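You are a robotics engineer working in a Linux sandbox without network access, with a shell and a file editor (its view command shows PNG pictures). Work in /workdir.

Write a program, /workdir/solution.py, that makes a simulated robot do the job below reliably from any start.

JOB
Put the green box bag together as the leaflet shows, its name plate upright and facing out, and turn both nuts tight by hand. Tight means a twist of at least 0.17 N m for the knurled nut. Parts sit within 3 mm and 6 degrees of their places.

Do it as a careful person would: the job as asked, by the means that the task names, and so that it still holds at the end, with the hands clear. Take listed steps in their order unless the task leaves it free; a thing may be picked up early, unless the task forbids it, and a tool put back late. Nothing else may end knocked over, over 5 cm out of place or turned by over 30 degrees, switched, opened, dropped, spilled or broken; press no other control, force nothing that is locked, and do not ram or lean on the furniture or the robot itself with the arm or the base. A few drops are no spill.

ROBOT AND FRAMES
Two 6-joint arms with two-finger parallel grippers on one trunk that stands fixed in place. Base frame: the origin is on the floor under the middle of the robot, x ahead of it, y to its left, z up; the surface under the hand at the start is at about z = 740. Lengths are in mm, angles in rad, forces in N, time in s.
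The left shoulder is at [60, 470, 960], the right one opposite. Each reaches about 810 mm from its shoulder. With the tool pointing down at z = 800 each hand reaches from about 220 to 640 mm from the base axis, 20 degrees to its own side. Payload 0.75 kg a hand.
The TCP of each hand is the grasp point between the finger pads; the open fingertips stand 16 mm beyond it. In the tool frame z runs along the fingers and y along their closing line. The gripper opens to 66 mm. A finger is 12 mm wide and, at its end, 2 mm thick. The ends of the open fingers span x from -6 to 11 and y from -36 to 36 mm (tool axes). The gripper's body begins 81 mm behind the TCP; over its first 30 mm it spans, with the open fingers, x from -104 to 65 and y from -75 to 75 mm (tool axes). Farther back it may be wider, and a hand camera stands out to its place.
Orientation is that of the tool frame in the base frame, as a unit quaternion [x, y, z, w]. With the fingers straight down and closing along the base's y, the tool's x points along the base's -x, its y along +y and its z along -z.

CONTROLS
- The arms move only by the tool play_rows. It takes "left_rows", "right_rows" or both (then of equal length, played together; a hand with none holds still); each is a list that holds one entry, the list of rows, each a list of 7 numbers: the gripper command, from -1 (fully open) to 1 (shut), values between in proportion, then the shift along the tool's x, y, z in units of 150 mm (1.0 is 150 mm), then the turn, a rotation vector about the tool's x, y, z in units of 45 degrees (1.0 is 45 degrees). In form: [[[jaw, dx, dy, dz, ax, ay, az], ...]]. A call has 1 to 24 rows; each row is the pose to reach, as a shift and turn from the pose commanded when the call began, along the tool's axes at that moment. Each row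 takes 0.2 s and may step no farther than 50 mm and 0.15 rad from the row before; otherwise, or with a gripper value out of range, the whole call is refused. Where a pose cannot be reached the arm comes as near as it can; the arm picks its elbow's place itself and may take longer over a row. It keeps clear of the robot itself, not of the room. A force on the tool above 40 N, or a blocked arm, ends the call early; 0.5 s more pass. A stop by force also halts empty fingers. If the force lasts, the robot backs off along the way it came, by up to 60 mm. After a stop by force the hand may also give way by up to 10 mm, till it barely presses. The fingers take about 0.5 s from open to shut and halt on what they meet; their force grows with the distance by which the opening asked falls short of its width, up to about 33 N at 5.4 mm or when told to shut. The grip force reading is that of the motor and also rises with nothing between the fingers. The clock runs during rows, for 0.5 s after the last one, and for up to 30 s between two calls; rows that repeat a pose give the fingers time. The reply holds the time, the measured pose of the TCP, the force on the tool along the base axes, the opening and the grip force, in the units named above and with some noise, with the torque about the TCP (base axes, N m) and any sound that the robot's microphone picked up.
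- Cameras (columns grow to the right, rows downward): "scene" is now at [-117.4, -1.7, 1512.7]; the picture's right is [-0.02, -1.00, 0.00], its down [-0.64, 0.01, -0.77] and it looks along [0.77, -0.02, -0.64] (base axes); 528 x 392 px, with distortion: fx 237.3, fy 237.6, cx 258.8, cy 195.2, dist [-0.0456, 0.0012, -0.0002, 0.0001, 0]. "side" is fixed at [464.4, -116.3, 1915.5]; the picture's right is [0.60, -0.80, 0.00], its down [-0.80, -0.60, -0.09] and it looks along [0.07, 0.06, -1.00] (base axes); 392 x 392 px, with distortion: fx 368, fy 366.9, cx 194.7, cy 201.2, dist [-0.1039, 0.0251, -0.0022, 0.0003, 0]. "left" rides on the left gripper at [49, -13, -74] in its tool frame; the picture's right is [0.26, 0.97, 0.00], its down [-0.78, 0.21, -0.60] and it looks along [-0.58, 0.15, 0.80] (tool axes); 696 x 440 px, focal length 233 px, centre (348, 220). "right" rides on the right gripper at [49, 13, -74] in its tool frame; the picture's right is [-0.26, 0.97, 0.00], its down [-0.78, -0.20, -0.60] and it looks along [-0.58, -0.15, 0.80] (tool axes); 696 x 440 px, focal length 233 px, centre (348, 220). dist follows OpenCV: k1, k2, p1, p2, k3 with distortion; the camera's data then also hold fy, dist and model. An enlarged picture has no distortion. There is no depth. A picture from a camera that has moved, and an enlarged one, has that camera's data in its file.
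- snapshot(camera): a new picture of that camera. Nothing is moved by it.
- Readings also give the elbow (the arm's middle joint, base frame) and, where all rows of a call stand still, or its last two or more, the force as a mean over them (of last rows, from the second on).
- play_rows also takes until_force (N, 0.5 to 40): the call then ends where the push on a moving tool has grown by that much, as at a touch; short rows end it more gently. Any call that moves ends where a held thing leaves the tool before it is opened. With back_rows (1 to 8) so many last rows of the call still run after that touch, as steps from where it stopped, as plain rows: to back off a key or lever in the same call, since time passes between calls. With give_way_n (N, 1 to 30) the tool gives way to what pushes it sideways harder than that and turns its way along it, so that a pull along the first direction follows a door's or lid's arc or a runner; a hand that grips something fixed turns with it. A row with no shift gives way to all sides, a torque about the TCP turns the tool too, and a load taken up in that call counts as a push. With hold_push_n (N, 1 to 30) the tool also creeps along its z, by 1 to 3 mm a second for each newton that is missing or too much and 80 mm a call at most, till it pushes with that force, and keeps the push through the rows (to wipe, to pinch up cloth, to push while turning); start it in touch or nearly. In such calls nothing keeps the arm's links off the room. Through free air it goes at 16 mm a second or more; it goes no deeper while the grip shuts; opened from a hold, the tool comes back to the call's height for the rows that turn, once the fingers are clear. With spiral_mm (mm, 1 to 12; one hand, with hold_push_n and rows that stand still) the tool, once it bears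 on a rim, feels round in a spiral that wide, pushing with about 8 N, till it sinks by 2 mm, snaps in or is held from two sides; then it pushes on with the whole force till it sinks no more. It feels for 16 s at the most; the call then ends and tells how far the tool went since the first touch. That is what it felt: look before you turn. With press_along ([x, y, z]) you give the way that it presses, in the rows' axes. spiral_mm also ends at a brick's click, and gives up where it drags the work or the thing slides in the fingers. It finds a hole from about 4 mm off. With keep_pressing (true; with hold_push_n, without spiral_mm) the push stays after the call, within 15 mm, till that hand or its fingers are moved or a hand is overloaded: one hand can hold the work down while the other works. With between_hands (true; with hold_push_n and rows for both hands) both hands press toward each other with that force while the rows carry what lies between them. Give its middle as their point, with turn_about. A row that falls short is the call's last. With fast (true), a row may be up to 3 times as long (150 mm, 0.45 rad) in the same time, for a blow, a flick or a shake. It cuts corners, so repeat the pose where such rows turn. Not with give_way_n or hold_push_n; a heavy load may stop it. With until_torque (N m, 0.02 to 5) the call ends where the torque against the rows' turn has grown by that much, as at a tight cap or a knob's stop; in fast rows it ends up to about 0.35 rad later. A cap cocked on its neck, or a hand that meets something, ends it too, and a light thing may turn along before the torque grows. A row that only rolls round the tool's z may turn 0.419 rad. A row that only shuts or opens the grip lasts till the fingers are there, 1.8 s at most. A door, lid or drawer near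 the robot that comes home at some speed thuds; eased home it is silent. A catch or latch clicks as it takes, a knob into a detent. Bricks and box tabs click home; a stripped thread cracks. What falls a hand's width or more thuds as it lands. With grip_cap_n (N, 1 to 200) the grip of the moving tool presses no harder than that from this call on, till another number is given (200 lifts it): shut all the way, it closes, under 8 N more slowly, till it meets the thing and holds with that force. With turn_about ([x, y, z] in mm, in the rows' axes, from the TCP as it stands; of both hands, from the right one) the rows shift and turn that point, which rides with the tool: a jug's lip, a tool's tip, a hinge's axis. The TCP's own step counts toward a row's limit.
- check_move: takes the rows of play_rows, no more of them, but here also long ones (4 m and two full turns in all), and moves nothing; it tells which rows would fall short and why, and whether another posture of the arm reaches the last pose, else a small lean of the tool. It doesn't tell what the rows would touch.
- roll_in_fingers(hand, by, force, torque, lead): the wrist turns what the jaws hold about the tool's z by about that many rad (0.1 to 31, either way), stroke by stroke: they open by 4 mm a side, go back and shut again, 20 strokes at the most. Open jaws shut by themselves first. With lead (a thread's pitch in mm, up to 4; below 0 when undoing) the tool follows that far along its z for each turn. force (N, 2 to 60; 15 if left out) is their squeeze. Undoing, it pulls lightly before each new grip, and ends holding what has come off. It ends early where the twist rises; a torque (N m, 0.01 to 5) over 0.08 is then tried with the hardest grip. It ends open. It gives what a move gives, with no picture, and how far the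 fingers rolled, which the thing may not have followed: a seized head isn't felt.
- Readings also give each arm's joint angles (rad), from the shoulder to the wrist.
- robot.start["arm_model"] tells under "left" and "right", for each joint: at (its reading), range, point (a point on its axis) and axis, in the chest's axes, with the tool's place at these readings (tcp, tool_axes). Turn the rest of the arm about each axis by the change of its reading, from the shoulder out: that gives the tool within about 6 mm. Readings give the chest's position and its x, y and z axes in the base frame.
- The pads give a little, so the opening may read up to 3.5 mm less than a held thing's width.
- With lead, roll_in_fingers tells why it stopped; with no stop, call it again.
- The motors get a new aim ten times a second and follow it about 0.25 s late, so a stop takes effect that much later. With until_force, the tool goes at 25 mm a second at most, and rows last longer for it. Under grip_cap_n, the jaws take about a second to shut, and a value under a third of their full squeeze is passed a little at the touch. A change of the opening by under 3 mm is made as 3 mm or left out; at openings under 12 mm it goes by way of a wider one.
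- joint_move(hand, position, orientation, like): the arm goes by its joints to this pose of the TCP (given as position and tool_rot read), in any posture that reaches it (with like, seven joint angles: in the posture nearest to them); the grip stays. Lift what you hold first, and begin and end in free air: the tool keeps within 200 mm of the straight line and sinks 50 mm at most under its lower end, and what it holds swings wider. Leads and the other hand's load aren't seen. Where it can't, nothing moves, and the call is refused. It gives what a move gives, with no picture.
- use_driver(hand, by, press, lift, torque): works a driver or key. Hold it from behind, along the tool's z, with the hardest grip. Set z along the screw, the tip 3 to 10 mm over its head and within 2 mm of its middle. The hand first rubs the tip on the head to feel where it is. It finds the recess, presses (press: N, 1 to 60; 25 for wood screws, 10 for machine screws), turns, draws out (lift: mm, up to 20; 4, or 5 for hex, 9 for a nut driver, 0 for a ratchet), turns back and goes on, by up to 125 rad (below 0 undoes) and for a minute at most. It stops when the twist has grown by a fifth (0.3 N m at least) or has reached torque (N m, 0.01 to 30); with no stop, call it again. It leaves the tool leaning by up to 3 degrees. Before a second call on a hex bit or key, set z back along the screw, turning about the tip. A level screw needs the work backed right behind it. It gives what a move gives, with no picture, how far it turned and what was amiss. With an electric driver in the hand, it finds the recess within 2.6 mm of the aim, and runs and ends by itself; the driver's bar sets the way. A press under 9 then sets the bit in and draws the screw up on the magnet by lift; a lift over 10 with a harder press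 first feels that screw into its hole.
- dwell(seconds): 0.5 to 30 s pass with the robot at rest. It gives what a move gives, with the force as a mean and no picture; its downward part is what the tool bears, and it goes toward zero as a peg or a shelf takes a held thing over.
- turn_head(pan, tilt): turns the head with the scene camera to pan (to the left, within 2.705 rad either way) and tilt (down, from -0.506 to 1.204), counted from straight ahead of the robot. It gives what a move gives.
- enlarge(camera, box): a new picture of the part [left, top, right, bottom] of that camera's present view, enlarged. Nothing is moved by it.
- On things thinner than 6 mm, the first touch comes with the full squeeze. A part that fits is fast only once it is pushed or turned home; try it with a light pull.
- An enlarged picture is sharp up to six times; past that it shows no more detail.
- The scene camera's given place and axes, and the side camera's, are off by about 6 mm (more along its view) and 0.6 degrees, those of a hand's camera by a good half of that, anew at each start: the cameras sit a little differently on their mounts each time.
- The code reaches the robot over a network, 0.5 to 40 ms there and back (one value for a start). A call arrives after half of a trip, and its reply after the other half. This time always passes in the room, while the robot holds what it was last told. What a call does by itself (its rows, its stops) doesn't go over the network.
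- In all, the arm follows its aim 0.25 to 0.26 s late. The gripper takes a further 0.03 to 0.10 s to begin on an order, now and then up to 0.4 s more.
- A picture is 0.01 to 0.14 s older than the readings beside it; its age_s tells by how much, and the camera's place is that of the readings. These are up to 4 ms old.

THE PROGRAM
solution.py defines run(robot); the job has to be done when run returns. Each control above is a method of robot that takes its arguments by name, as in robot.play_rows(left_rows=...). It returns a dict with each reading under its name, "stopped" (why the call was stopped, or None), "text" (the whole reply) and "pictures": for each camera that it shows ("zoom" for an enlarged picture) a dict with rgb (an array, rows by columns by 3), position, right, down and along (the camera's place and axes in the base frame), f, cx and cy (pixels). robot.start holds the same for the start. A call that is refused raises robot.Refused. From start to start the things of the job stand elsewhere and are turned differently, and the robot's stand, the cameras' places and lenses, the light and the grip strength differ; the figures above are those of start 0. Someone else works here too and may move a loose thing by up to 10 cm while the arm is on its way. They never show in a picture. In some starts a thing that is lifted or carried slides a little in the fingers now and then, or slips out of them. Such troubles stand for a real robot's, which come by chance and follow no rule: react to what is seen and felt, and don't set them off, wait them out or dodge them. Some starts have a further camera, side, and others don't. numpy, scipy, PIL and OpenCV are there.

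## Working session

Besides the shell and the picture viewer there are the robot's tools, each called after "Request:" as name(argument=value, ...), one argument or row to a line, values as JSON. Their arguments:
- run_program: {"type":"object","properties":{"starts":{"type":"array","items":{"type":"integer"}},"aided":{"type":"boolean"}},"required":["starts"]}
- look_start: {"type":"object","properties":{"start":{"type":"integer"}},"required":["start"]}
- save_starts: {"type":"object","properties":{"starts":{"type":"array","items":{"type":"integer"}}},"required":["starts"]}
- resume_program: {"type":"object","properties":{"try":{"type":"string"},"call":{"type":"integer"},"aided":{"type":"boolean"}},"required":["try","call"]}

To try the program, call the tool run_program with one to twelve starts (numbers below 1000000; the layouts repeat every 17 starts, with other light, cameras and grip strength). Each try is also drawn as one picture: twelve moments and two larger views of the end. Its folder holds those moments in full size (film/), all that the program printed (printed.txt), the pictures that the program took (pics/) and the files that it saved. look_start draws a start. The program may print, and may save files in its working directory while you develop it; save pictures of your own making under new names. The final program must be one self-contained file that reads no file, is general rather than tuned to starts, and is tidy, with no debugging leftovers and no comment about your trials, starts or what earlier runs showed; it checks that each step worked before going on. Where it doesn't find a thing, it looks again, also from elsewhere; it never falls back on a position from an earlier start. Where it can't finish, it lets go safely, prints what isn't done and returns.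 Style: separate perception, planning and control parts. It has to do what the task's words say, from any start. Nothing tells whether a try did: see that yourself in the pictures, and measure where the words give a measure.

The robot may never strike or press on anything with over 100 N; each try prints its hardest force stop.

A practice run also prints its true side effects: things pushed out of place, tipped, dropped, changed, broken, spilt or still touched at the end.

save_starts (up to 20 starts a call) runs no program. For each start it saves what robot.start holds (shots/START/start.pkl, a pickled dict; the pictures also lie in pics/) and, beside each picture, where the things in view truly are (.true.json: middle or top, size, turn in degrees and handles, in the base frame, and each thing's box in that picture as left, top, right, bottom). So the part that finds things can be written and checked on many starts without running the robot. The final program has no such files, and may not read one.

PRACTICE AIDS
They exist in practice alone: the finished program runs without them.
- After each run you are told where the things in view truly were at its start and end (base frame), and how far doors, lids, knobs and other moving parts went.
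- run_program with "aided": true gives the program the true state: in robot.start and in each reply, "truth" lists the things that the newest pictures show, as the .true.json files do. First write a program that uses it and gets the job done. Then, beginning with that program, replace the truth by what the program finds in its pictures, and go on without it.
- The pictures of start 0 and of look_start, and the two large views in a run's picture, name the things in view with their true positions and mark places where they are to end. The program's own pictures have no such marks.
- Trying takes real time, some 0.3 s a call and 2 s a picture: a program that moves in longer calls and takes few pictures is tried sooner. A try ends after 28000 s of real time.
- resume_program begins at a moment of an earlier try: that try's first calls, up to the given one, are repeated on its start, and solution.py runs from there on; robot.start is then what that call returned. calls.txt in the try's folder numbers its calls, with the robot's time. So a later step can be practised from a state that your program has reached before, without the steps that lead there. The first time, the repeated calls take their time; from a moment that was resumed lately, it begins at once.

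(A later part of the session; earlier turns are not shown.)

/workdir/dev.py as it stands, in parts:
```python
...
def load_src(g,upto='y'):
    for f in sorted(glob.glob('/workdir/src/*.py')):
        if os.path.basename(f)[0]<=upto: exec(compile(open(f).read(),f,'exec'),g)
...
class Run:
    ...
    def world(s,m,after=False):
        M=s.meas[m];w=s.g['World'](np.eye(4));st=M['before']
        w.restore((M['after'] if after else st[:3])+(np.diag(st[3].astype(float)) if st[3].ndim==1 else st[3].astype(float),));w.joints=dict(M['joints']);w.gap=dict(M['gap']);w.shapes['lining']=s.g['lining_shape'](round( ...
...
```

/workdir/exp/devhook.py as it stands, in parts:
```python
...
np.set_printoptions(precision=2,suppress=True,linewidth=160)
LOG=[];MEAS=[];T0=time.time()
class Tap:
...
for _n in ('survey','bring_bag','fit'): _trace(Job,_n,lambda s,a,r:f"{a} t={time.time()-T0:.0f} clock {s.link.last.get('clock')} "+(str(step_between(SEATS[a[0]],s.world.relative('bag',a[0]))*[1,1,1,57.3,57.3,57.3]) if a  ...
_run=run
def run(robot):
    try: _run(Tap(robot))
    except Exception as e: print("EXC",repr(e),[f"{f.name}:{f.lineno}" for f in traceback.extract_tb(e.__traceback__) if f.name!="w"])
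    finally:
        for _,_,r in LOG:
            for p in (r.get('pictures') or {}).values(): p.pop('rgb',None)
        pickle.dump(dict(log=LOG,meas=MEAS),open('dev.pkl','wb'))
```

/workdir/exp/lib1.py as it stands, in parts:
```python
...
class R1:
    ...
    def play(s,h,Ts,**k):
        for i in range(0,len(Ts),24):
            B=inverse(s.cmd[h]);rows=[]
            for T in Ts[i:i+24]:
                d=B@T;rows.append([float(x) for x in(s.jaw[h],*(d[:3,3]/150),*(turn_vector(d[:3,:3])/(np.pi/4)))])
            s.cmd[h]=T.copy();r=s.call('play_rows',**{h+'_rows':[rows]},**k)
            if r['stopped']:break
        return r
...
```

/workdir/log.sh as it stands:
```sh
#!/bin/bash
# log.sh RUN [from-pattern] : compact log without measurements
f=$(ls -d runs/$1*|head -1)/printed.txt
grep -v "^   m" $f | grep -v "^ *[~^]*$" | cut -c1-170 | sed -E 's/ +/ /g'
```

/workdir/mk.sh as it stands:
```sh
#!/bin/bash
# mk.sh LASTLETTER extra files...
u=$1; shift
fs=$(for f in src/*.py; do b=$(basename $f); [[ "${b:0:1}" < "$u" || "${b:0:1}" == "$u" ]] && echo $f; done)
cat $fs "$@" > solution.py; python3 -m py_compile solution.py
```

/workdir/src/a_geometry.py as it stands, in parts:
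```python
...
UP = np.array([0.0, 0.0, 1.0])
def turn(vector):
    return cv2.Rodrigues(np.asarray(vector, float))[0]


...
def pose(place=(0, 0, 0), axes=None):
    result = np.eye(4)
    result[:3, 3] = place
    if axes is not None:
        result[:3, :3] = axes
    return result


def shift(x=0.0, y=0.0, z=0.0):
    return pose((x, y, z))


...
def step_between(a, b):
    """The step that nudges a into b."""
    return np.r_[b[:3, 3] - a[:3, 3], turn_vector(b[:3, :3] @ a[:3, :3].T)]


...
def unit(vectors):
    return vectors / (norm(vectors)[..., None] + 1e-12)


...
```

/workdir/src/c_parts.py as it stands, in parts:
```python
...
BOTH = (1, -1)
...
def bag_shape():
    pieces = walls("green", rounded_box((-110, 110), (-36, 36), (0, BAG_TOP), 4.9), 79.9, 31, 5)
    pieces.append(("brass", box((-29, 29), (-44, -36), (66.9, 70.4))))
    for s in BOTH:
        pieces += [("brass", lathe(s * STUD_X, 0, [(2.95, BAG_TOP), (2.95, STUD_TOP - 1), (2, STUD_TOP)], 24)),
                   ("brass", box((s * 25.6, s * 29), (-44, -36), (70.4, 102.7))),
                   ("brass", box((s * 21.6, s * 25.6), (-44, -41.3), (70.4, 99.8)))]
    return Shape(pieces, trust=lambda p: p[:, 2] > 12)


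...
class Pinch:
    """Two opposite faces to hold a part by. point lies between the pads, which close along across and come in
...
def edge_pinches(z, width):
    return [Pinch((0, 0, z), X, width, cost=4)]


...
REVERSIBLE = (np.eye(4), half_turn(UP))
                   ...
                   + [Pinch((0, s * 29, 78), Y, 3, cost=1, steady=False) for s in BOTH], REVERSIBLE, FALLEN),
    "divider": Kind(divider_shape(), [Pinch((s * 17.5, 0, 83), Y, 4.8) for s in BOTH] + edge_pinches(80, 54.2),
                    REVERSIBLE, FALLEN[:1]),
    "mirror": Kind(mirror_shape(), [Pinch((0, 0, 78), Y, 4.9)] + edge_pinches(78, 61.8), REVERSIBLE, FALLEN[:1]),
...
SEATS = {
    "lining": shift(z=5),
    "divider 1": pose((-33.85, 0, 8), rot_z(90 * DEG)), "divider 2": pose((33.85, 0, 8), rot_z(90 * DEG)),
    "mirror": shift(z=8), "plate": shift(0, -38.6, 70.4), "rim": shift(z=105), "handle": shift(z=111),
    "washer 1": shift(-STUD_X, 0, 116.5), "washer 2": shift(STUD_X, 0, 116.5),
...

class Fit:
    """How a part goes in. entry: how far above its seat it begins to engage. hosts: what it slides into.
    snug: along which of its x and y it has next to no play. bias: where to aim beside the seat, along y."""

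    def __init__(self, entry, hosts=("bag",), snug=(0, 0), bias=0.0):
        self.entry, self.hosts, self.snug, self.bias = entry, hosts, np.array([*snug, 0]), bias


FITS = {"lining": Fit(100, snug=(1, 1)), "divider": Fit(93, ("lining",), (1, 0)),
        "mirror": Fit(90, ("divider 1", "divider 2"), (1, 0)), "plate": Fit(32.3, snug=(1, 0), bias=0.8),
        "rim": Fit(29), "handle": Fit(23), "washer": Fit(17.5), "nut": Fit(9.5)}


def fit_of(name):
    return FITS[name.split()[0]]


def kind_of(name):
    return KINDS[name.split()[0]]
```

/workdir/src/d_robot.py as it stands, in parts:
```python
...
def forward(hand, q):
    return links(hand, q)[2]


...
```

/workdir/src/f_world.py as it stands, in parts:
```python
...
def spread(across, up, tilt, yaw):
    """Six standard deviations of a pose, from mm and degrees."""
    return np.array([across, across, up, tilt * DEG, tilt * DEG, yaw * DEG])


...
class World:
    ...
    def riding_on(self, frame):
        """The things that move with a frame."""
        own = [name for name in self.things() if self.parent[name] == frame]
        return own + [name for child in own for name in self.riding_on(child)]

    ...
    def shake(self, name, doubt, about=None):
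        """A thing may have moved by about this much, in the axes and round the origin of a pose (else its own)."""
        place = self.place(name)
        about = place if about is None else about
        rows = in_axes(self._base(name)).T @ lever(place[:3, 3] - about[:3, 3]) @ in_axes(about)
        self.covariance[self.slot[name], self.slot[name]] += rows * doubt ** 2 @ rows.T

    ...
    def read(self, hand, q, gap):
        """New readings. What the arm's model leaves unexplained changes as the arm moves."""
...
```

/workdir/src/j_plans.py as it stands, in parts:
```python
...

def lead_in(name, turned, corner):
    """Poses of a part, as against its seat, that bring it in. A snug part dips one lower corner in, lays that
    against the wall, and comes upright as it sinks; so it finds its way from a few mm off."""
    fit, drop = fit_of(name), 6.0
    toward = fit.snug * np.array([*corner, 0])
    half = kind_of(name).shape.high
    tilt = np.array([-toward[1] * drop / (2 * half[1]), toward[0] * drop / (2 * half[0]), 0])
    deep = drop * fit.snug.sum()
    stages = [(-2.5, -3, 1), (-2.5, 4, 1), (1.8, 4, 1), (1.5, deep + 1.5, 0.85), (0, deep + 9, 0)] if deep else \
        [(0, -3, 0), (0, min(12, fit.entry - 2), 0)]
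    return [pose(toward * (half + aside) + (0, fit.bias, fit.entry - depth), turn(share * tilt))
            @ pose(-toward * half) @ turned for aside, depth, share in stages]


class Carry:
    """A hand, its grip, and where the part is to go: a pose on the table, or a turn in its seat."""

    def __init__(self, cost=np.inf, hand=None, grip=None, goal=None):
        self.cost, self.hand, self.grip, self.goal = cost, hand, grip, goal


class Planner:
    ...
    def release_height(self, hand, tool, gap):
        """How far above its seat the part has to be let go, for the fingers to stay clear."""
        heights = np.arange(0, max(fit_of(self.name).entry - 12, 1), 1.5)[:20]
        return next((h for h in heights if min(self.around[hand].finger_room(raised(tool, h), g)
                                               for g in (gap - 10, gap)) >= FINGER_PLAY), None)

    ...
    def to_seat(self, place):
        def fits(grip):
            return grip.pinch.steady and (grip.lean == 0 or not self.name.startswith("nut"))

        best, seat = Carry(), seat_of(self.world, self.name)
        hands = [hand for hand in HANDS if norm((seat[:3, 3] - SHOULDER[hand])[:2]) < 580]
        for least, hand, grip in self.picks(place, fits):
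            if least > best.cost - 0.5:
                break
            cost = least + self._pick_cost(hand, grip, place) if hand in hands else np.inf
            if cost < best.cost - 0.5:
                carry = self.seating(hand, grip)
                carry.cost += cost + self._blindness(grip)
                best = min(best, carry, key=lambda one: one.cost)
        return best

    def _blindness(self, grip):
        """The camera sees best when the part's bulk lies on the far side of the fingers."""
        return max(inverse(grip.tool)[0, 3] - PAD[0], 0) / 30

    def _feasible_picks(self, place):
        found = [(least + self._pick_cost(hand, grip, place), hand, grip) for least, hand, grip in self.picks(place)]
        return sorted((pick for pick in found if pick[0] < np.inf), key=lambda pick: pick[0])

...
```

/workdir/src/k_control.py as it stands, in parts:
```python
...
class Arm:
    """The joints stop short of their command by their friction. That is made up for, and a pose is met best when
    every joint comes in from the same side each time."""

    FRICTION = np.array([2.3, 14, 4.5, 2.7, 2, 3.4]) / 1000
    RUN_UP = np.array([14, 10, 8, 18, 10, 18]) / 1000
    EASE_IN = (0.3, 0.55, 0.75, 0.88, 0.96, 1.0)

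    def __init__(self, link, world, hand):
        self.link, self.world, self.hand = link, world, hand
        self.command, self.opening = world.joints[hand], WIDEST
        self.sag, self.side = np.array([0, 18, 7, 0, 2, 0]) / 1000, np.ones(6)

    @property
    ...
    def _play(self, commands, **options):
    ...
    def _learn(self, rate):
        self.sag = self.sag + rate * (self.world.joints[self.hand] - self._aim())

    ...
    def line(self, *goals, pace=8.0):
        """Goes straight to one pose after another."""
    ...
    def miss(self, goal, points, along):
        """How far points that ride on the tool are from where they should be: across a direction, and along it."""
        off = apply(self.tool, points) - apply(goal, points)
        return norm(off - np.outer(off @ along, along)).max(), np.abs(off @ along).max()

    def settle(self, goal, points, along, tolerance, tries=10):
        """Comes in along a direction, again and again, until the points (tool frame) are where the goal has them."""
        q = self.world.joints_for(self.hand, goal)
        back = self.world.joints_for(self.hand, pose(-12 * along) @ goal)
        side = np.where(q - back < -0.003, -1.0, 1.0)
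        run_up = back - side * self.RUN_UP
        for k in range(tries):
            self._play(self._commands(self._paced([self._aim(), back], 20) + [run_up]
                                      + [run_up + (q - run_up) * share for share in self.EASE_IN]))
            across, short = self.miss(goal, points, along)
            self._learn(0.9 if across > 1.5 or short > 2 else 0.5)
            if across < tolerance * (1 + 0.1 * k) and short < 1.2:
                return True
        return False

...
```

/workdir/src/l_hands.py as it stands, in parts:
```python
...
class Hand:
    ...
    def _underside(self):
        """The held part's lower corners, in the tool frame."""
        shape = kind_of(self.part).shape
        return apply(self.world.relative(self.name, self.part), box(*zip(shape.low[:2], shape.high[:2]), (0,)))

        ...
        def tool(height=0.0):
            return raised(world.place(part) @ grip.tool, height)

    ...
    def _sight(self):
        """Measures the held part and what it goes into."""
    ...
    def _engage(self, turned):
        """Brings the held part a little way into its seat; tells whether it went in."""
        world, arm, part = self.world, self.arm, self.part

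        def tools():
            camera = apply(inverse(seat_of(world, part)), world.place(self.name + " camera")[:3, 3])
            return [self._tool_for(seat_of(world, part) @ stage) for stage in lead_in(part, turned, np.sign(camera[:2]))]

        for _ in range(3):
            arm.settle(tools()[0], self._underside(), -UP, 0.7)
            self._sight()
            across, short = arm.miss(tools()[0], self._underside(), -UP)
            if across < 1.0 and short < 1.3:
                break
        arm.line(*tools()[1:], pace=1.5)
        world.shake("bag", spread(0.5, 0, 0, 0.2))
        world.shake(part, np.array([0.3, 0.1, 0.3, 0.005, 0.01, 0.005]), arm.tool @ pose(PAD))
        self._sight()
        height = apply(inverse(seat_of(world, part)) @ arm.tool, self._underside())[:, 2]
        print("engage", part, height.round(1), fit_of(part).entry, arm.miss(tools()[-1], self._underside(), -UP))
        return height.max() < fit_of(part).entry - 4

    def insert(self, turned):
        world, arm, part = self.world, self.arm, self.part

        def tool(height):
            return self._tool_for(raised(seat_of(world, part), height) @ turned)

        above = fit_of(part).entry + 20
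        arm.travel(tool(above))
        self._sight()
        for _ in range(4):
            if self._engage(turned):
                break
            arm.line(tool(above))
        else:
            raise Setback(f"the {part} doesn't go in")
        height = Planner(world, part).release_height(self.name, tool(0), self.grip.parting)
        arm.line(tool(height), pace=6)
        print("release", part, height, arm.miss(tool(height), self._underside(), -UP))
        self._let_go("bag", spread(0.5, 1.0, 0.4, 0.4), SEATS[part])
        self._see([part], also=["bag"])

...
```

View /workdir/pics/m.png

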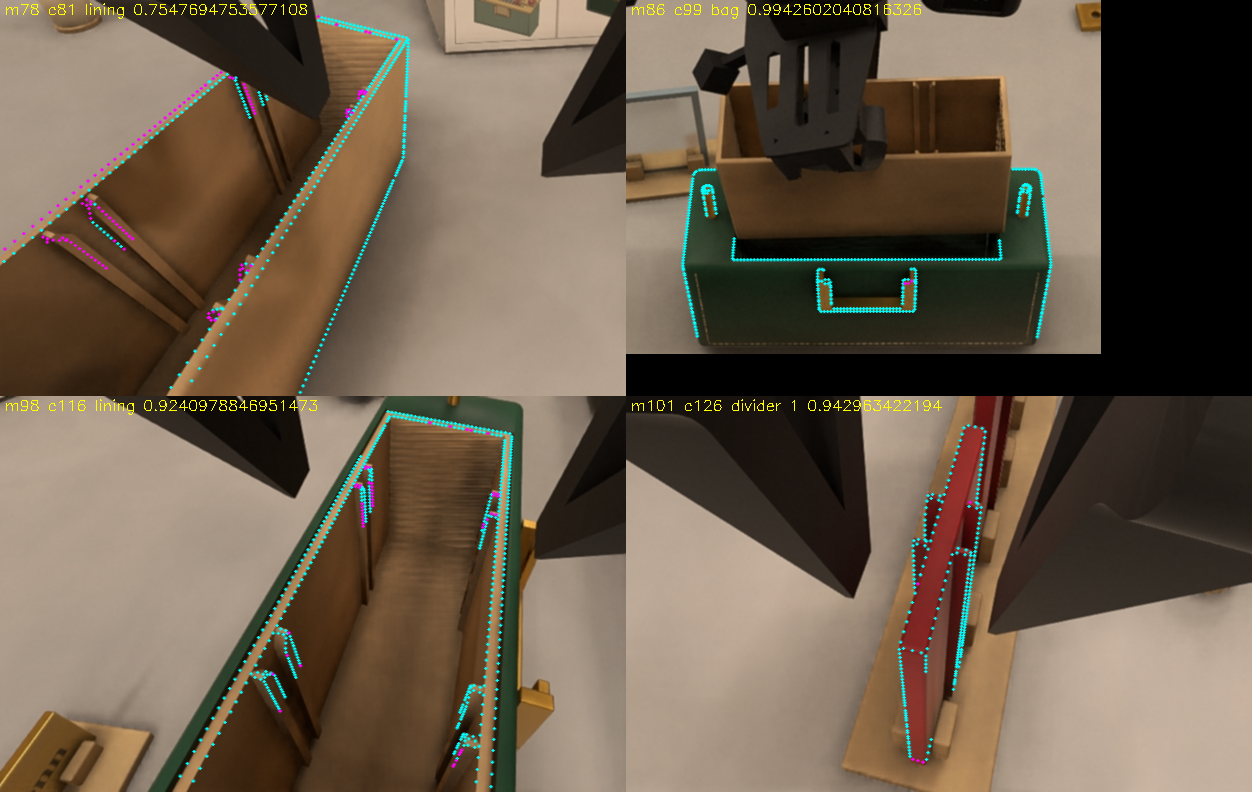

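```bash
cd /workdir && python3 - <<'E'
s=open('src/c_parts.py').read()
s=s.replace("[Pinch((s * 17.5, 0, 83), Y, 4.8) for s in BOTH] + edge_pinches(80, 54.2),\n                    REVERSIBLE","[Pinch((0, 0, 80), Y, 11.2)] + edge_pinches(80, 54.2), REVERSIBLE")
s=s.replace("79.9, 31, 5)","79.9, 31, 9)").replace('"lining": shift(z=5)','"lining": shift(z=9)').replace("33.85, 0, 8)","33.85, 0, 12)").replace('"mirror": shift(z=8)','"mirror": shift(z=12)').replace("Fit(100,","Fit(96,")
open('src/c_parts.py','w').write(s)
s=open('src/j_plans.py').read()
a=s.index('    def _blindness');b=s.index('    def _feasible_picks')
s=s[:a]+s[b:]
s=s.replace(" + self._blindness(grip)","")
open('src/j_plans.py','w').write(s)
s=open('src/l_hands.py').read()
s=s.replace('arm.miss(tools()[-1], self._underside(), -UP))','np.array(arm.miss(tools()[-1], self._underside(), -UP)))').replace('arm.miss(tool(height), self._underside(), -UP))','np.array(arm.miss(tool(height), self._underside(), -UP)))')
open('src/l_hands.py','w').write(s)
E
./mk.sh m exp/devhook.py
```

```text
(no output)
```

Request:
run_program(
  starts=[3],
)

```text
start 3: the program ran to its end; ended at 215 s after 109 calls; force stops 0; side effects: bag shell is still touched; bag lining is still touched; picture: runs/014_start3/film.png
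truly, at the start (base frame, mm): bag lining middle [599.0, 172.0, 788.0], turned 144.0 degrees; divider middle [393.0, 278.0, 791.0], turned -83.0 degrees; divider middle [401.0, 211.0, 791.0], turned -83.0 degrees; mirror panel middle [410.0, 140.0, 790.0], turned -83.0 degrees; name plate middle [419.0, 72.0, 762.0], turned -83.0 degrees; bag rim middle [416.0, -352.0, 757.0], turned -104.0 degrees; bag handle middle [563.0, -286.0, 776.0], turned -86.0 degrees; leather washer middle [622.0, -232.0, 744.0], turned 41.0 degrees; leather washer middle [319.0, -195.0, 744.0], turned 73.0 degrees; knurled nut middle [263.0, -13.0, 751.0], turned 49.0 degrees; knurled nut middle [317.0, 200.0, 751.0], turned 123.0 degrees; box bag middle [466.0, -100.0, 807.0], turned -90.0 degrees; panel holder middle [406.0, 177.0, 752.0], turned -83.0 degrees; rim rest middle [416.0, -352.0, 747.0], turned -104.0 degrees
truly, at the end (base frame, mm): bag lining middle [301.0, 1.0, 809.0], turned 90.0 degrees; divider middle [393.0, 278.0, 791.0], turned -83.0 degrees; divider middle [401.0, 211.0, 791.0], turned -83.0 degrees; mirror panel middle [410.0, 140.0, 790.0], turned -83.0 degrees; name plate middle [419.0, 72.0, 762.0], turned -83.0 degrees; bag rim middle [416.0, -352.0, 757.0], turned -104.0 degrees; bag handle middle [563.0, -286.0, 776.0], turned -86.0 degrees; leather washer middle [622.0, -232.0, 744.0], turned 41.0 degrees; leather washer middle [319.0, -195.0, 744.0], turned 73.0 degrees; knurled nut middle [332.0, -286.0, 751.0], turned -8.0 degrees; knurled nut middle [317.0, 200.0, 751.0], turned 123.0 degrees; box bag middle [297.0, 0.0, 819.0], turned -91.0 degrees; panel holder middle [406.0, 177.0, 752.0], turned -83.0 degrees; rim rest middle [416.0,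 -352.0, 747.0], turned -104.0 degrees
c40 right f1190 nut 2 0.82 0.1 0.0 0.4 0.0 -0.0 -0.0
   m68 c44 right f855 nut 2 0.84 0.2 0.0 0.1 0.3 0.3 0.1
 take c31-44 0s nut 2 right lean 5 gap 22.4 off [ 2.45 -0.07 -2.1   0.22  0.01 -0.08]
   m69 c46 right f998 nut 2 0.71 0.0 0.0 0.1 0.2 0.4 0.0
   m70 c46 right f998 nut 2 0.72 -0.6 0.3 -1.4 1.1 -0.1 -0.1
   m71 c46 right f998 nut 2 0.78 -0.4 0.4 -2.1 0.3 -5.3 -0.1
 settle c46-47 0s True miss [0.53 0.28] sag [ 1. 17.  5. -2. -0.  2.]
   m72 c52 right f872 nut 2 0.75 -0.1 -0.0 1.0 0.1 -0.0 -0.0
   m73 c52 right f872 nut 2 0.75 -0.1 -0.0 1.0 0.1 -0.0 0.0
   m74 c52 right f872 nut 2 0.76 -0.1 -0.0 1.0 0.1 -0.0 0.0
 set_down c44-52 1s 
   m75 c58 right f400 bag 0.95 0.3 -0.2 -0.3 0.0 0.1 0.0
 settle c59-62 0s True miss [0.13 0.36] sag [ 1. 22.  2. -0.  5.  3.]
   m76 c63 right f397 bag 0.96 -0.3 0.2 0.2 -0.0 0.1 -0.0
 take c54-66 0s bag right lean 0 gap 27.2 off [-0.4  -0.   -0.45  0.    0.17  0.  ]
 settle c67-69 0s True miss [1.86 0.42] sag [ 1. 23.  7. -2.  6.  2.]
   m77 c74 right f384 bag 0.93 0.7 1.1 0.1 0.1 0.2 -0.1
 set_down c66-74 0s 
== bring_bag c31-76 5s () t=153 clock 149.4 
   m78 c80 left f381 lining 0.90 3.5 0.0 -0.9 -0.0 -0.1 -0.1
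 settle c81-87 0s True miss [0.41 0.54] sag [-1. 26.  9. -1.  5. -2.]
   m79 c88 left f374 lining 0.90 -0.1 0.5 0.7 0.0 0.1 -0.1
   m80 c92 left f334 lining 0.75 -0.1 2.4 -1.5 1.8 0.3 -0.0
   m81 c92 left f334 lining 0.75 -0.0 3.1 -1.4 2.3 0.2 -0.0
   m82 c92 left f334 lining 0.79 -3.4 -0.1 -1.9 0.2 0.1 0.1
 take c76-92 1s lining left lean 15 gap 50.0 off [ 1.62 -2.37  2.18  1.72 -0.07 -0.44]
   m83 c94 scene f1401 bag 1.00 -0.0 -0.6 0.9 -0.1 0.1 0.1
   m84 c94 scene f1401 lining 0.84 0.3 -4.1 1.4 -1.8 -0.2 0.0
   m85 c95 left f351 lining 0.87 0.0 0.1 -0.0 0.1 0.0 0.1
 settle c95-98 0s True miss [0.76 0.27] sag [-1. 20.  7. -2.  0.  0.]
   m86 c99 scene f1401 bag 0.99 -0.0 -0.1 0.2 0.0 0.0 0.0
   m87 c99 scene f1401 lining 0.84 0.0 0.0 0.2 -0.2 -0.1 0.1
   m88 c100 left f349 lining 0.84 0.1 0.0 -0.0 0.1 -0.0 0.0
   m89 c103 scene f1401 bag 1.00 -2.0 -0.7 0.1 0.0 0.0 -0.2
   m90 c103 scene f1401 lining 0.84 0.5 1.8 -0.7 1.0 -0.4 -0.2
   m91 c104 left f348 lining 0.84 -0.2 0.1 0.4 0.1 0.1 0.1
engage lining [70.8 72.2 72.1 73.5] 96 [3.51 4.24]
release lining 13.5 [1.38 1.72]
   m92 c109 left f379 lining 0.53 0.0 0.0 0.0 0.0 0.0 0.0
   m93 c109 left f379 bag 0.16 0.0 0.0 0.0 0.0 0.0 0.0
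EXC Setback("the left hand doesn't see the lining") ['run:1847', 'run:1807', 'run:1803', 'fit:1789', 'insert:1693', '_see:1567']
```

```bash
cd /workdir && python3 - <<'E'
s=open('src/c_parts.py').read()
a=s.index('class Fit');b=s.index('def fit_of')
s=s[:a]+'''class Fit:
    """How a part goes in. entry: how far above its seat it begins to engage. hosts: what it slides into.
    snug: along which of its x and y it has next to no play. bias: where to aim beside the seat, along y.
    last: the way that it slides by itself, because the fingers don't fit into the bag beside it."""

    def __init__(self, entry, hosts=("bag",), snug=(0, 0), bias=0.0, last=0.0):
        self.entry, self.hosts, self.snug, self.bias, self.last = entry, hosts, np.array([*snug, 0]), bias, last


FITS = {"lining": Fit(96, snug=(1, 1), last=19), "divider": Fit(93, ("lining",), (1, 0)),
        "mirror": Fit(90, ("divider 1", "divider 2"), (1, 0)), "plate": Fit(32.3, snug=(1, 0), bias=0.8, last=15),
        "rim": Fit(29), "handle": Fit(23), "washer": Fit(17.5), "nut": Fit(9.5)}


'''+s[b:]
open('src/c_parts.py','w').write(s)
s=open('src/j_plans.py').read()
a=s.index('def lead_in');b=s.index('class Carry')
s=s[:a]+'''def lead_in(name, turned, corner):
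    """Poses of a part, as against its seat, that bring it in. A snug part dips one lower corner in on a slant, until
    that lies against the wall, and comes upright as it sinks; so it finds its way from 2 mm off."""
    fit, half = fit_of(name), kind_of(name).shape.high
    toward, snug = fit.snug * np.array([*corner, 0]), fit.snug.sum()
    drop = 5.5 if snug == 2 else 6.5
    tilt = np.array([-toward[1] * drop / (2 * half[1]), toward[0] * drop / (2 * half[0]), 0])
    stages = [(-3.1, -3, 1), (2.1, 7.5, 1)] + [(2.0, 12.5, 0.9)] * (snug == 2) + [(0.5, drop * snug + 9, 0)]
    return [pose(toward * (half + aside) + (0, fit.bias, fit.entry - depth), turn(share * tilt))
            @ pose(-toward * half) @ turned for aside, depth, share in stages[:None if snug else 2]]


'''+s[b:]
s=s.replace("heights = np.arange(0, max(fit_of(self.name).entry - 12, 1), 1.5)[:20]","fit = fit_of(self.name)\n        heights = np.arange(fit.last, np.clip(fit.entry - 12, 1, 30), 1.5)")
open('src/j_plans.py','w').write(s)
s=open('src/l_hands.py').read()
a=s.index('        for _ in range(3):\n            arm.settle(tools()[0]');b=s.index('        world.shake("bag", spread(0.5')
s=s[:a]+'''        for _ in range(3):
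            along = unit(step_between(*tools()[:2])[:3])
            arm.settle(tools()[0], self._underside(), along, 0.6)
            self._sight()
            across, short = arm.miss(tools()[0], self._underside(), along)
            if across < 0.9 and short < 1.5:
                break
        arm.line(tools()[1], pace=1.5)
        print("dip", np.array(arm.miss(tools()[1], self._underside(), -UP)))
        if tools()[2:]:
            arm.line(*tools()[2:], pace=2.5)
'''+s[b:]
open('src/l_hands.py','w').write(s)
s=open('exp/devhook.py').read()
s=s.replace("_run=run","""PLAY=[];_play=Arm._play
def play_(s,commands,**k):
    q0=s.world.joints[s.hand];c0=s.command
    try: _play(s,commands,**k)
    finally: PLAY.append(dict(call=Tap.N,hand=s.hand,q0=q0,c0=c0,commands=np.array(commands),q=s.world.joints[s.hand],side=s.side.copy(),sag=s.sag.copy(),by=sys._getframe(1).f_code.co_name,load=s.world.riding_on(s.hand)))
Arm._play=play_
_run=run""").replace("meas=MEAS)","meas=MEAS,play=PLAY)")
open('exp/devhook.py','w').write(s)
E
./mk.sh m exp/devhook.py
```

```text
(no output)
```

Request:
run_program(
  starts=[3],
)

```text
start 3: the program ran to its end; ended at 189 s after 97 calls; force stops 0; side effects: bag lining is still touched; bag lining does not stay where it was left; picture: runs/015_start3/film.png
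truly, at the start (base frame, mm): bag lining middle [599.0, 172.0, 788.0], turned 144.0 degrees; divider middle [393.0, 278.0, 791.0], turned -83.0 degrees; divider middle [401.0, 211.0, 791.0], turned -83.0 degrees; mirror panel middle [410.0, 140.0, 790.0], turned -83.0 degrees; name plate middle [419.0, 72.0, 762.0], turned -83.0 degrees; bag rim middle [416.0, -352.0, 757.0], turned -104.0 degrees; bag handle middle [563.0, -286.0, 776.0], turned -86.0 degrees; leather washer middle [622.0, -232.0, 744.0], turned 41.0 degrees; leather washer middle [319.0, -195.0, 744.0], turned 73.0 degrees; knurled nut middle [263.0, -13.0, 751.0], turned 49.0 degrees; knurled nut middle [317.0, 200.0, 751.0], turned 123.0 degrees; box bag middle [466.0, -100.0, 807.0], turned -90.0 degrees; panel holder middle [406.0, 177.0, 752.0], turned -83.0 degrees; rim rest middle [416.0, -352.0, 747.0], turned -104.0 degrees
truly, at the end (base frame, mm): bag lining middle [303.0, -8.0, 916.0], turned 89.0 degrees; divider middle [393.0, 278.0, 791.0], turned -83.0 degrees; divider middle [401.0, 211.0, 791.0], turned -83.0 degrees; mirror panel middle [410.0, 140.0, 790.0], turned -83.0 degrees; name plate middle [419.0, 72.0, 762.0], turned -83.0 degrees; bag rim middle [416.0, -352.0, 757.0], turned -104.0 degrees; bag handle middle [563.0, -286.0, 776.0], turned -86.0 degrees; leather washer middle [622.0, -232.0, 744.0], turned 41.0 degrees; leather washer middle [319.0, -195.0, 744.0], turned 73.0 degrees; knurled nut middle [332.0, -286.0, 751.0], turned -10.0 degrees; knurled nut middle [317.0, 200.0, 751.0], turned 123.0 degrees; box bag middle [301.0, -6.0, 807.0], turned -91.0 degrees; panel holder middle [406.0, 177.0, 752.0], turned -83.0 degrees; rim rest middle [416.0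, -352.0, 747.0], turned -104.0 degrees
.4 0.5 -0.1 0.1 -0.1
   m60 c29 right f233 mirror 0.86 -0.1 -0.1 0.2 0.0 -0.1 -0.0
   m61 c29 right f233 plate 0.97 0.0 -0.0 -0.0 0.0 0.1 0.0
   m62 c29 right f233 rim 0.91 0.1 0.2 -0.0 0.0 0.1 0.0
   m63 c29 right f233 handle 0.99 -0.0 0.0 -0.0 0.0 -0.0 0.0
   m64 c29 right f233 washer 1 0.86 -0.0 0.0 0.0 -0.0 -0.0 -0.0
   m65 c29 right f233 washer 2 0.76 -0.0 -0.0 -0.0 0.0 0.0 -0.0
== survey c2-31 10s () t=53 clock 51.4 
   m66 c35 right f1123 nut 2 0.82 0.1 0.5 1.8 0.2 -0.1 -0.0
 settle c36-41 0s True miss [0.39 0.17] sag [ 1. 17.  8. -4. -5. -0.]
   m67 c42 right f1180 nut 2 0.84 0.0 0.2 0.4 0.0 -0.0 -0.0
   m68 c46 right f865 nut 2 0.79 0.1 0.0 -0.3 0.2 0.2 0.0
   m69 c46 right f865 nut 2 0.71 -0.5 0.4 -1.9 1.5 -0.5 -0.1
   m70 c46 right f865 nut 2 0.77 -0.4 0.5 -2.4 0.8 -3.9 -0.1
 take c31-46 0s nut 2 right lean 5 gap 22.4 off [ 0.87 -0.04 -1.26  0.15 -0.09 -0.04]
   m71 c48 right f1011 nut 2 0.66 -0.0 0.0 0.0 0.1 0.1 0.0
   m72 c48 right f1011 nut 2 0.74 -0.5 0.3 -1.3 1.2 -0.6 -0.1
   m73 c48 right f1011 nut 2 0.77 -0.5 0.4 -1.7 0.6 -3.0 -0.1
 settle c48-49 0s True miss [0.52 0.42] sag [ 0. 16.  5. -3. -1.  3.]
   m74 c54 right f872 nut 2 0.81 0.2 -0.2 0.3 0.0 -0.0 -0.0
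 set_down c46-54 0s 
   m75 c60 right f399 bag 0.95 0.2 0.1 -0.8 0.1 0.0 -0.0
 settle c61-63 0s True miss [0.48 0.74] sag [ 0. 19.  6. -3.  0. -1.]
   m76 c64 right f397 bag 0.96 -0.1 0.0 0.2 0.0 0.1 0.0
 take c56-67 0s bag right lean 0 gap 27.5 off [-1.94 -0.   -0.48  0.   -0.15  0.  ]
 settle c68-69 0s True miss [1.3  0.56] sag [-0. 21.  9. -1.  2. -2.]
   m77 c74 right f385 bag 0.93 -0.2 0.4 0.4 0.1 0.2 -0.2
 set_down c67-74 0s 
== bring_bag c31-76 5s () t=143 clock 147.5 
   m78 c80 left f396 lining 0.92 3.5 0.4 -0.6 -0.0 -0.1 -0.2
 settle c81-89 0s True miss [1.14 0.47] sag [-1. 17. 18. -1. -5. -4.]
   m79 c90 left f373 lining 0.92 0.5 0.3 0.1 0.0 0.0 -0.0
   m80 c94 left f331 lining 0.72 -1.4 0.8 -1.4 0.8 0.3 -0.1
   m81 c94 left f331 lining 0.74 -1.4 1.4 -1.3 1.2 0.3 -0.1
   m82 c94 left f331 lining 0.77 -5.0 -0.7 -1.6 -0.1 0.3 0.0
 take c76-94 1s lining left lean 15 gap 50.3 off [-0.83 -0.84  0.89  0.78 -0.43 -0.15]
   m83 c96 scene f1403 bag 1.00 -0.1 -1.0 1.0 -0.1 0.1 0.1
   m84 c96 scene f1403 lining 0.84 0.2 -2.6 1.4 -1.1 -0.0 -0.0
   m85 c97 left f345 lining 0.87 0.1 -0.1 -0.1 -0.0 -0.1 0.0
EXC TypeError("can't multiply sequence by non-int of type 'numpy.bool'") ['run:1857', 'run:1811', 'run:1807', 'fit:1793', 'insert:1688', '_engage:1661', 'tools:1658', 'lead_in:1267']
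```

```bash
cd /workdir && sed -i 's/\* (snug == 2) +/* int(snug == 2) +/' src/j_plans.py && python3 - <<'E'
s=open('/workdir/exp/devhook.py').read()
s=s.replace("LOG=[];MEAS=[]","import builtins\n_out=open('log.txt','w')\ndef print(*a,**k):\n    builtins.print(*a,file=_out,flush=True)\n    if str(a[0]).startswith(('EXC','Not done','Done')): builtins.print(*a)\nLOG=[];MEAS=[]")
open('/workdir/exp/devhook.py','w').write(s)
import pickle,numpy as np
np.set_printoptions(precision=1,suppress=True,linewidth=170)
d=pickle.load(open('/workdir/runs/015_start3/dev.pkl','rb'))
for p in d['play']:
    if 36<=p['call']<=41 or 81<=p['call']<=89:
        c=p['commands'];print(p['call'],p['by'][:6],len(c),'q-c',(p['q']-c[-1])*1000,'side',p['side'].astype(int),'sag',p['sag']*1000,'last run',(c[-1]-c[-7])*1000)
E
sed -i 's/printed.txt/log.txt/' log.sh
```

```text
Traceback (most recent call last):
  File "<stdin>", line 9, in <module>
IndexError: index -7 is out of bounds for axis 0 with size 3
```

```bash
cd /workdir && cat > t11.py <<'E'
import pickle,numpy as np,sys,glob
np.set_printoptions(precision=1,suppress=True,linewidth=170)
d=pickle.load(open(glob.glob(f'/workdir/runs/{sys.argv[1]}*')[0]+'/dev.pkl','rb'))
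for p in d['play']:
    if int(sys.argv[2])<=p['call']<=int(sys.argv[3]):
        c=p['commands'];print(p['call'],p['by'][:6],len(c),'q-c',(p['q']-c[-1])*1000,'side',''.join('+' if x>0 else '-' for x in p['side']),'dc',(c[-1]-p['c0'])*1000,'dq',(p['q']-p['q0'])*1000)
E
python3 t11.py 015 33 41;python3 t11.py 015 78 92
```

```text
34 follow 42 q-c [ 0.9  5.8 -4.  -4.6  8.7  3.5] side ++++-- dc [ 1915.4  1280.1  -745.    115.   -405.3 -1332. ] dq [ 1909.5  1276.5  -751.8   116.8  -400.5 -1332. ]
36 open_t 3 q-c [ 1.1  8.7 -4.3 -4.5  8.1  0.5] side ++++-- dc [0. 0. 0. 0. 0. 0.] dq [ 0.2  2.9 -0.3  0.1 -0.6 -3. ]
37 settle 10 q-c [-1.5  9.9  3.5 -3.8  3.5 -1.3] side ++++-+ dc [  1.6  24.2  13.1   1.7 -48.1   2.8] dq [ -1.   25.3  21.    2.4 -52.7   1. ]
38 settle 10 q-c [-3.   5.3  0.7 -4.8  0.9 -1. ] side ++++-+ dc [ 3.  -8.6 -4.9 -1.2  2.8 -1.3] dq [  1.5 -13.2  -7.7  -2.2   0.3  -1. ]
39 settle 10 q-c [-1.9  2.6  5.3  1.3 -3.1 -4.6] side ++++-+ dc [ 1.6  3.2  2.1  0.8  2.6 -0.4] dq [ 2.7  0.5  6.7  6.9 -1.4 -4. ]
40 settle 10 q-c [-2.2  2.9  5.4 -7.  -4.4 -3.8] side ++++-+ dc [-0.8  2.8 -4.  -5.4  3.9  3.2] dq [ -1.1   3.   -4.  -13.7   2.6   4. ]
41 settle 10 q-c [-1.3  4.1  2.6 -7.2 -1.8 -3.3] side ++++-+ dc [ 0.2  0.  -0.4  6.9  1.5 -0.4] dq [ 1.1  1.2 -3.2  6.7  4.2  0. ]
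79 follow 31 q-c [-0.6 30.6 -8.7 -3.2 14.2  2.4] side +-++-- dc [ 1307.5  1466.1 -1391.5    34.1  -278.2   400.2] dq [ 1302.5  1492.7 -1407.     37.9  -265.4   400. ]
81 open_t 3 q-c [-0.5 30.1 -7.4 -3.2 13.8  2.4] side +-++-- dc [0. 0. 0. 0. 0. 0.] dq [ 0.1 -0.5  1.3  0.  -0.5  0. ]
82 settle 10 q-c [-2.9 12.4  1.9 -3.   6.3 -4.8] side ++++-+ dc [  1.8  14.7  90.8  -0.4 -82.2   2.2] dq [ -0.6  -3.  100.2  -0.2 -89.7  -5. ]
83 settle 11 q-c [-2.8 15.4  0.3 -3.   5.6 -1.1] side ++++-+ dc [  3.2 -13.   -5.8  -1.2   3.7   1.3] dq [  3.4 -10.   -7.5  -1.2   3.    5. ]
84 settle 10 q-c [-3.4 11.  -1.6 -2.   8.2 -3. ] side ++++-+ dc [ 0.2 -4.   0.9 -0.1  1.  -3.2] dq [-0.5 -8.3 -1.1  0.8  3.6 -5. ]
85 settle 10 q-c [-3.2 12.   6.3 -3.9  1.  -6.3] side ++++-+ dc [ 0.6  3.5  1.8 -0.9 -2.2  1.3] dq [ 0.8  4.5  9.8 -2.7 -9.5 -2. ]
86 settle 10 q-c [-4.8 10.   2.   1.6  7.8 -7.5] side ++++-+ dc [-0.1 -0.5 -7.   1.6  6.3  3.1] dq [ -1.7  -2.5 -11.2   7.1  13.1   2. ]
87 settle 10 q-c [-1.1 10.8 10.3 -2.6  2.4 -3.8] side ++++-+ dc [ 1.4  1.8  3.2 -4.8 -5.5  1.3] dq [  5.1   2.6  11.5  -9.  -10.9   5. ]
88 settle 10 q-c [-4.1  2.5 11.  -4.2 -3.5 -7.6] side ++++-+ dc [-3.2 -0.5 -7.2  3.3  4.3 -3.2] dq [-6.1 -8.8 -6.5  1.7 -1.6 -7. ]
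89 settle 10 q-c [-3.5  1.7 15.5 -2.7 -3.8 -6.8] side ++++-+ dc [ 2.3  7.3 -1.3  1.8  5.7  3.1] dq [2.9 6.5 3.2 3.3 5.4 4. ]
91 follow 6 q-c [-4.1  6.9  2.6 -0.8  3.9 -5. ] side ++++-+ dc [  0.1  16.1  32.2  -0.  -49.6  -1.8] dq [ -0.5  21.4  19.3   1.9 -41.9   0. ]
92 shut 5 q-c [-4.2  9.2  2.   1.1  3.7 -5. ] side ++++-+ dc [0. 0. 0. 0. 0. 0.] dq [-0.1  2.3 -0.6  2.  -0.2  0. ]
```

```bash
cd /workdir && cat > t11.py <<'E'
from dev import *
load_src(globals(),'d')
np.set_printoptions(precision=1,suppress=True,linewidth=170)
d=pickle.load(open(glob.glob(f'/workdir/runs/{sys.argv[1]}*')[0]+'/dev.pkl','rb'))
for p in d['play']:
    if int(sys.argv[2])<=p['call']<=int(sys.argv[3]):
        c=p['commands'];h=p['hand'];e=step_between(forward(h,c[-1]),forward(h,p['q']))
        print(p['call'],p['by'][:6],len(c),'q-c',((p['q']-c[-1])*1000).round().astype(int),''.join('+' if x>0 else '-' for x in p['side']),'cart',e[:3],(e[3:]*1000).round().astype(int),'clock',d['log'][p['call']][2]['clock'])
E
python3 t11.py 015 37 41;python3 t11.py 015 61 63;python3 t11.py 015 82 92; grep -n "0.3, 0.55\|\.3,\.55" -r exp old | head -5
```

```text
37 settle 10 q-c [-1 10  4 -4  3 -1] ++++-+ cart [-0.5 -3.9 -5.7] [-16   5   2] clock 68.8
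38 settle 10 q-c [-3  5  1 -5  1 -1] ++++-+ cart [ 1.4 -2.2 -2.9] [-8  0  1] clock 71.3
39 settle 10 q-c [-2  3  5  1 -3 -5] ++++-+ cart [-0.1 -1.8 -2.6] [-3  3  2] clock 73.8
40 settle 10 q-c [-2  3  5 -7 -4 -4] ++++-+ cart [ 1.4 -2.5 -2.9] [-6 -4  5] clock 76.4
41 settle 10 q-c [-1  4  3 -7 -2 -3] ++++-+ cart [ 1.1 -2.1 -2.8] [-7 -3  5] clock 78.9
61 open_t 3 q-c [ 0  6 10 -1  2 -2] ++++-+ cart [-2.9 -1.8 -5.9] [-10  15   2] clock 114.4
62 settle 10 q-c [-4  5  3 -4  0 -7] ++++-+ cart [ 0.4 -2.8 -3.1] [-7  4  5] clock 116.9
63 settle 10 q-c [-1  7  0 -7  4 -2] ++++-+ cart [-0.  -2.3 -3.4] [-12   6   2] clock 119.5
82 settle 10 q-c [-3 12  2 -3  6 -5] ++++-+ cart [-1.6  3.5 -8.6] [13 16 -2] clock 159.8
83 settle 11 q-c [-3 15  0 -3  6 -1] ++++-+ cart [-1.4  3.3 -9.9] [13 17  1] clock 162.6
84 settle 10 q-c [-3 11 -2 -2  8 -3] ++++-+ cart [-0.9  3.3 -6.7] [11 14  0] clock 165.1
85 settle 10 q-c [-3 12  6 -4  1 -6] ++++-+ cart [-1.3  3.8 -9.6] [14 14 -3] clock 167.6
86 settle 10 q-c [-5 10  2  2  8 -7] ++++-+ cart [-1.4  3.7 -7.2] [ 9 17 -2] clock 170.1
87 settle 10 q-c [-1 11 10 -3  2 -4] ++++-+ cart [ -3.    2.9 -10.3] [14 19 -3] clock 172.8
88 settle 10 q-c [-4  3 11 -4 -4 -8] ++++-+ cart [-0.3  3.9 -5.2] [10  6 -4] clock 175.3
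89 settle 10 q-c [-4  2 15 -3 -4 -7] ++++-+ cart [-1.4  3.8 -6.1] [10 10 -3] clock 177.9
91 follow 6 q-c [-4  7  3 -1  4 -5] ++++-+ cart [-0.7  3.4 -5.3] [ 8 11 -1] clock 179.7
92 shut 5 q-c [-4  9  2  1  4 -5] ++++-+ cart [-0.9  3.2 -6.6] [ 7 13 -1] clock 181.7
exp/e5.py:13:    for style,(amp,ts) in enumerate(((.05,[1]),(.05,[.33,.66,1]),(.05,[.3,.55,.75,.88,.96,1]),(.05,list(np.arange(1,13)/12)),(None,None))):
```

```bash
cd /workdir && cat exp/e5.py | cut -c1-200; head -50 runs/008_start3/printed.txt | cut -c1-150
```

```text
def run(robot):
    b=R1(robot);rng=np.random.default_rng(0)
    home={h:pose([250,SIDE[h]*450,1000],pointing_down()) for h in HANDS}
    for h in HANDS: b.jmove(h,home[h])
    h='left';T0=pose([305,20,940],pointing_down(0,0));q0=backward(h,T0);b.goq(h,q0);print(q0)
    tip=shift(z=80)
    def err(T): return step_between(T@tip,b.pose(h)@tip)*[1,1,1,1000,1000,1000]
    print('down dq',(backward(h,shift(z=-10)@T0)-q0)*1000)
    # still
    for k in range(4): b.call('dwell',seconds=1);print('dwell',err(T0))
    for k in range(6): b.play(h,[b.cmd[h]]*2);print('still',err(T0))
    sg=np.array([1,1,np.sign((backward(h,shift(z=-10)@T0)-q0)[2]),1,-1,1])
    for style,(amp,ts) in enumerate(((.05,[1]),(.05,[.33,.66,1]),(.05,[.3,.55,.75,.88,.96,1]),(.05,list(np.arange(1,13)/12)),(None,None))):
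        E=[];D=[];Q=[]
        for k in range(9):
            T=nudged(T0,np.r_[rng.normal(0,1,3),0,0,0]);q=backward(h,T)
            if amp is None:
                b.play(h,[forward(h,q+a*sg*np.array([.012,.03,.02,.02,.02,.015])) for a in (-1,1,-.8,.7,-.6,.5,-.4,.3,-.2,.1,0)])
            else:
                qb=q-sg*amp*np.array([.4,1.0,.5,.6,.6,.5])
                b.play(h,[forward(h,(q+qb)/2)]+[forward(h,qb)]*2+[forward(h,qb+(q-qb)*t) for t in ts])
            E.append(err(T));Q.append((b.q(h)-q)*1000)
            b.play(h,[shift(z=-z)@T for z in(4,8,12)]);D.append(err(T)-E[-1])
        print('style',style,'err',np.mean(E,0),np.std(E,0));print('   q',np.mean(Q,0),np.std(Q,0));print('   down',np.mean(D,0),np.std(D,0))
    # plain vertical approach
    E=[];D=[];Q=[]
    for k in range(9):
        T=nudged(T0,np.r_[rng.normal(0,1,3),0,0,0]);q=backward(h,T)
        b.play(h,[shift(z=z)@T for z in(30,30,20,10,0)]);E.append(err(T));Q.append((b.q(h)-q)*1000)
        b.play(h,[shift(z=-z)@T for z in(4,8,12)]);D.append(err(T)-E[-1])
    print('plain err',np.mean(E,0),np.std(E,0));print('   q',np.mean(Q,0),np.std(Q,0));print('   down',np.mean(D,0),np.std(D,0))
    b.save()
[ 1.07  0.58  1.12 -0.    1.44  1.07]
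down dq [  0.     5.75  23.75  -0.   -29.5    0.  ]
dwell [-3.47  4.2  -7.98 20.    6.   -8.  ]
dwell [-3.37  4.   -7.88 20.    6.   -8.  ]
dwell [-3.27  3.9  -7.78 20.    6.   -8.  ]
dwell [-3.17  3.64 -7.79 18.    6.   -8.  ]
still [-3.07  3.64 -7.79 18.    6.   -8.  ]
still [-3.43  3.34 -8.18 18.    8.   -8.  ]
still [-3.33  3.34 -8.18 18.    8.   -8.  ]
still [-3.33  3.24 -8.18 18.    8.   -8.  ]
still [-3.23  3.24 -8.18 18.    8.   -8.  ]
still [-3.23  3.24 -8.18 18.    8.   -8.  ]
style 0 err [-0.12  2.38 -2.65 10.89  1.78 -5.33] [0.39 0.26 0.29 1.37 1.13 1.89]
   q [ 0.35  4.96  0.45 -3.33  5.44 -5.54] [0.83 1.5  2.82 0.94 2.07 2.03]
   down [ -0.24  -0.48 -12.48  -0.44   1.11   1.11] [0.53 0.34 0.26 1.26 1.66 1.37]
style 1 err [ 0.54  2.74 -3.82 10.22  3.33 -0.89] [0.3  0.64 1.03 2.39 2.49 1.37]
   q [-2.29  5.63  3.62 -2.    1.93 -3.29] [1.21 1.86 4.08 1.41 2.98 1.89]
   down [ -0.14  -0.26 -11.49  -1.11   0.22   1.11] [0.46 0.47 1.26 2.13 2.57 0.99]
style 2 err [ 1.09  2.76 -3.75  9.33  1.33 -0.  ] [0.45 0.27 0.61 1.33 2.11 2.67]
   q [-2.2   3.97  5.4  -2.67 -0.96 -2.97] [0.81 2.34 4.13 2.36 3.41 2.13]
   down [ -0.25  -0.12 -11.33   0.22   0.22   0.  ] [0.35 0.26 0.58 0.63 1.13 0.  ]
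style 3 err [ 0.28  2.96 -4.85 10.44  4.22 -1.78] [0.44 0.65 1.1  4.19 1.47 2.2 ]
   q [-2.33  5.84  7.1  -1.22 -0.98 -4.67] [1.33 2.26 1.95 1.81 2.05 1.85]
   down [  0.08  -0.7  -10.35  -2.44  -0.44   0.44] [0.6  0.54 1.14 2.45 1.83 0.83]
style 4 err [ -2.54   4.33 -11.87  23.78  12.89   1.11] [0.43 0.5  1.52 2.2  1.66 1.91]
   q [ 0.17 17.76 10.01  0.33 -0.02  0.39] [1.3  2.2  2.14 1.63 2.96 1.59]
   down [  1.37  -2.26  -5.48 -11.33  -6.     0.22] [0.26 0.51 1.06 2.11 1.33 0.63]
plain err [-1.31  2.61 -8.61 17.33  8.44  0.  ] [0.78 0.54 1.71 3.27 1.57 0.  ]
   q [ 0.22 15.05  3.19  0.    1.61 -0.67] [1.72 3.98 2.34 0.   1.32 1.54]
   down [ 0.33 -0.55 -8.51 -6.89 -3.11  0.67] [0.26 0.34 0.75 1.66 1.66 0.94]
```

```bash
cd /workdir && python3 - <<'E'
s=open('src/k_control.py').read()
s=s.replace('''            self._learn(0.9 if across > 1.5 or short > 2 else 0.5)
            if across < tolerance * (1 + 0.1 * k) and short < 1.2:''','''            self._learn(0.85 if across > 2 or short > 3 else 0.4)
            if max(across / tolerance, short / 1.2) < 1 + 0.1 * k:''')
s=s.replace("RUN_UP = np.array([14, 10, 8, 18, 10, 18])","RUN_UP = np.array([16, 20, 12, 22, 14, 22])")
open('src/k_control.py','w').write(s)
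E
./mk.sh m exp/devhook.py; python3 -c "
from dev import *
load_src(globals(),'m')
for n in ('lining','divider 1','plate','rim'): print([(T[:3,3].round(1).tolist()) for T in lead_in(n,np.eye(4),np.array([1.,-1.]))])"
```

```text
[[-3.0, 2.9, 104.5], [2.2, -2.3, 94.0], [2.1, -2.2, 88.4], [0.5, -0.5, 76.0]]
[[-2.9, 0.0, 99.2], [2.3, 0.0, 88.7], [0.5, 0.0, 77.5]]
[[-2.9, 0.8, 38.5], [2.3, 0.8, 28.0], [0.5, 0.8, 16.8]]
[[0.0, 0.0, 32.0], [0.0, 0.0, 21.5]]
```

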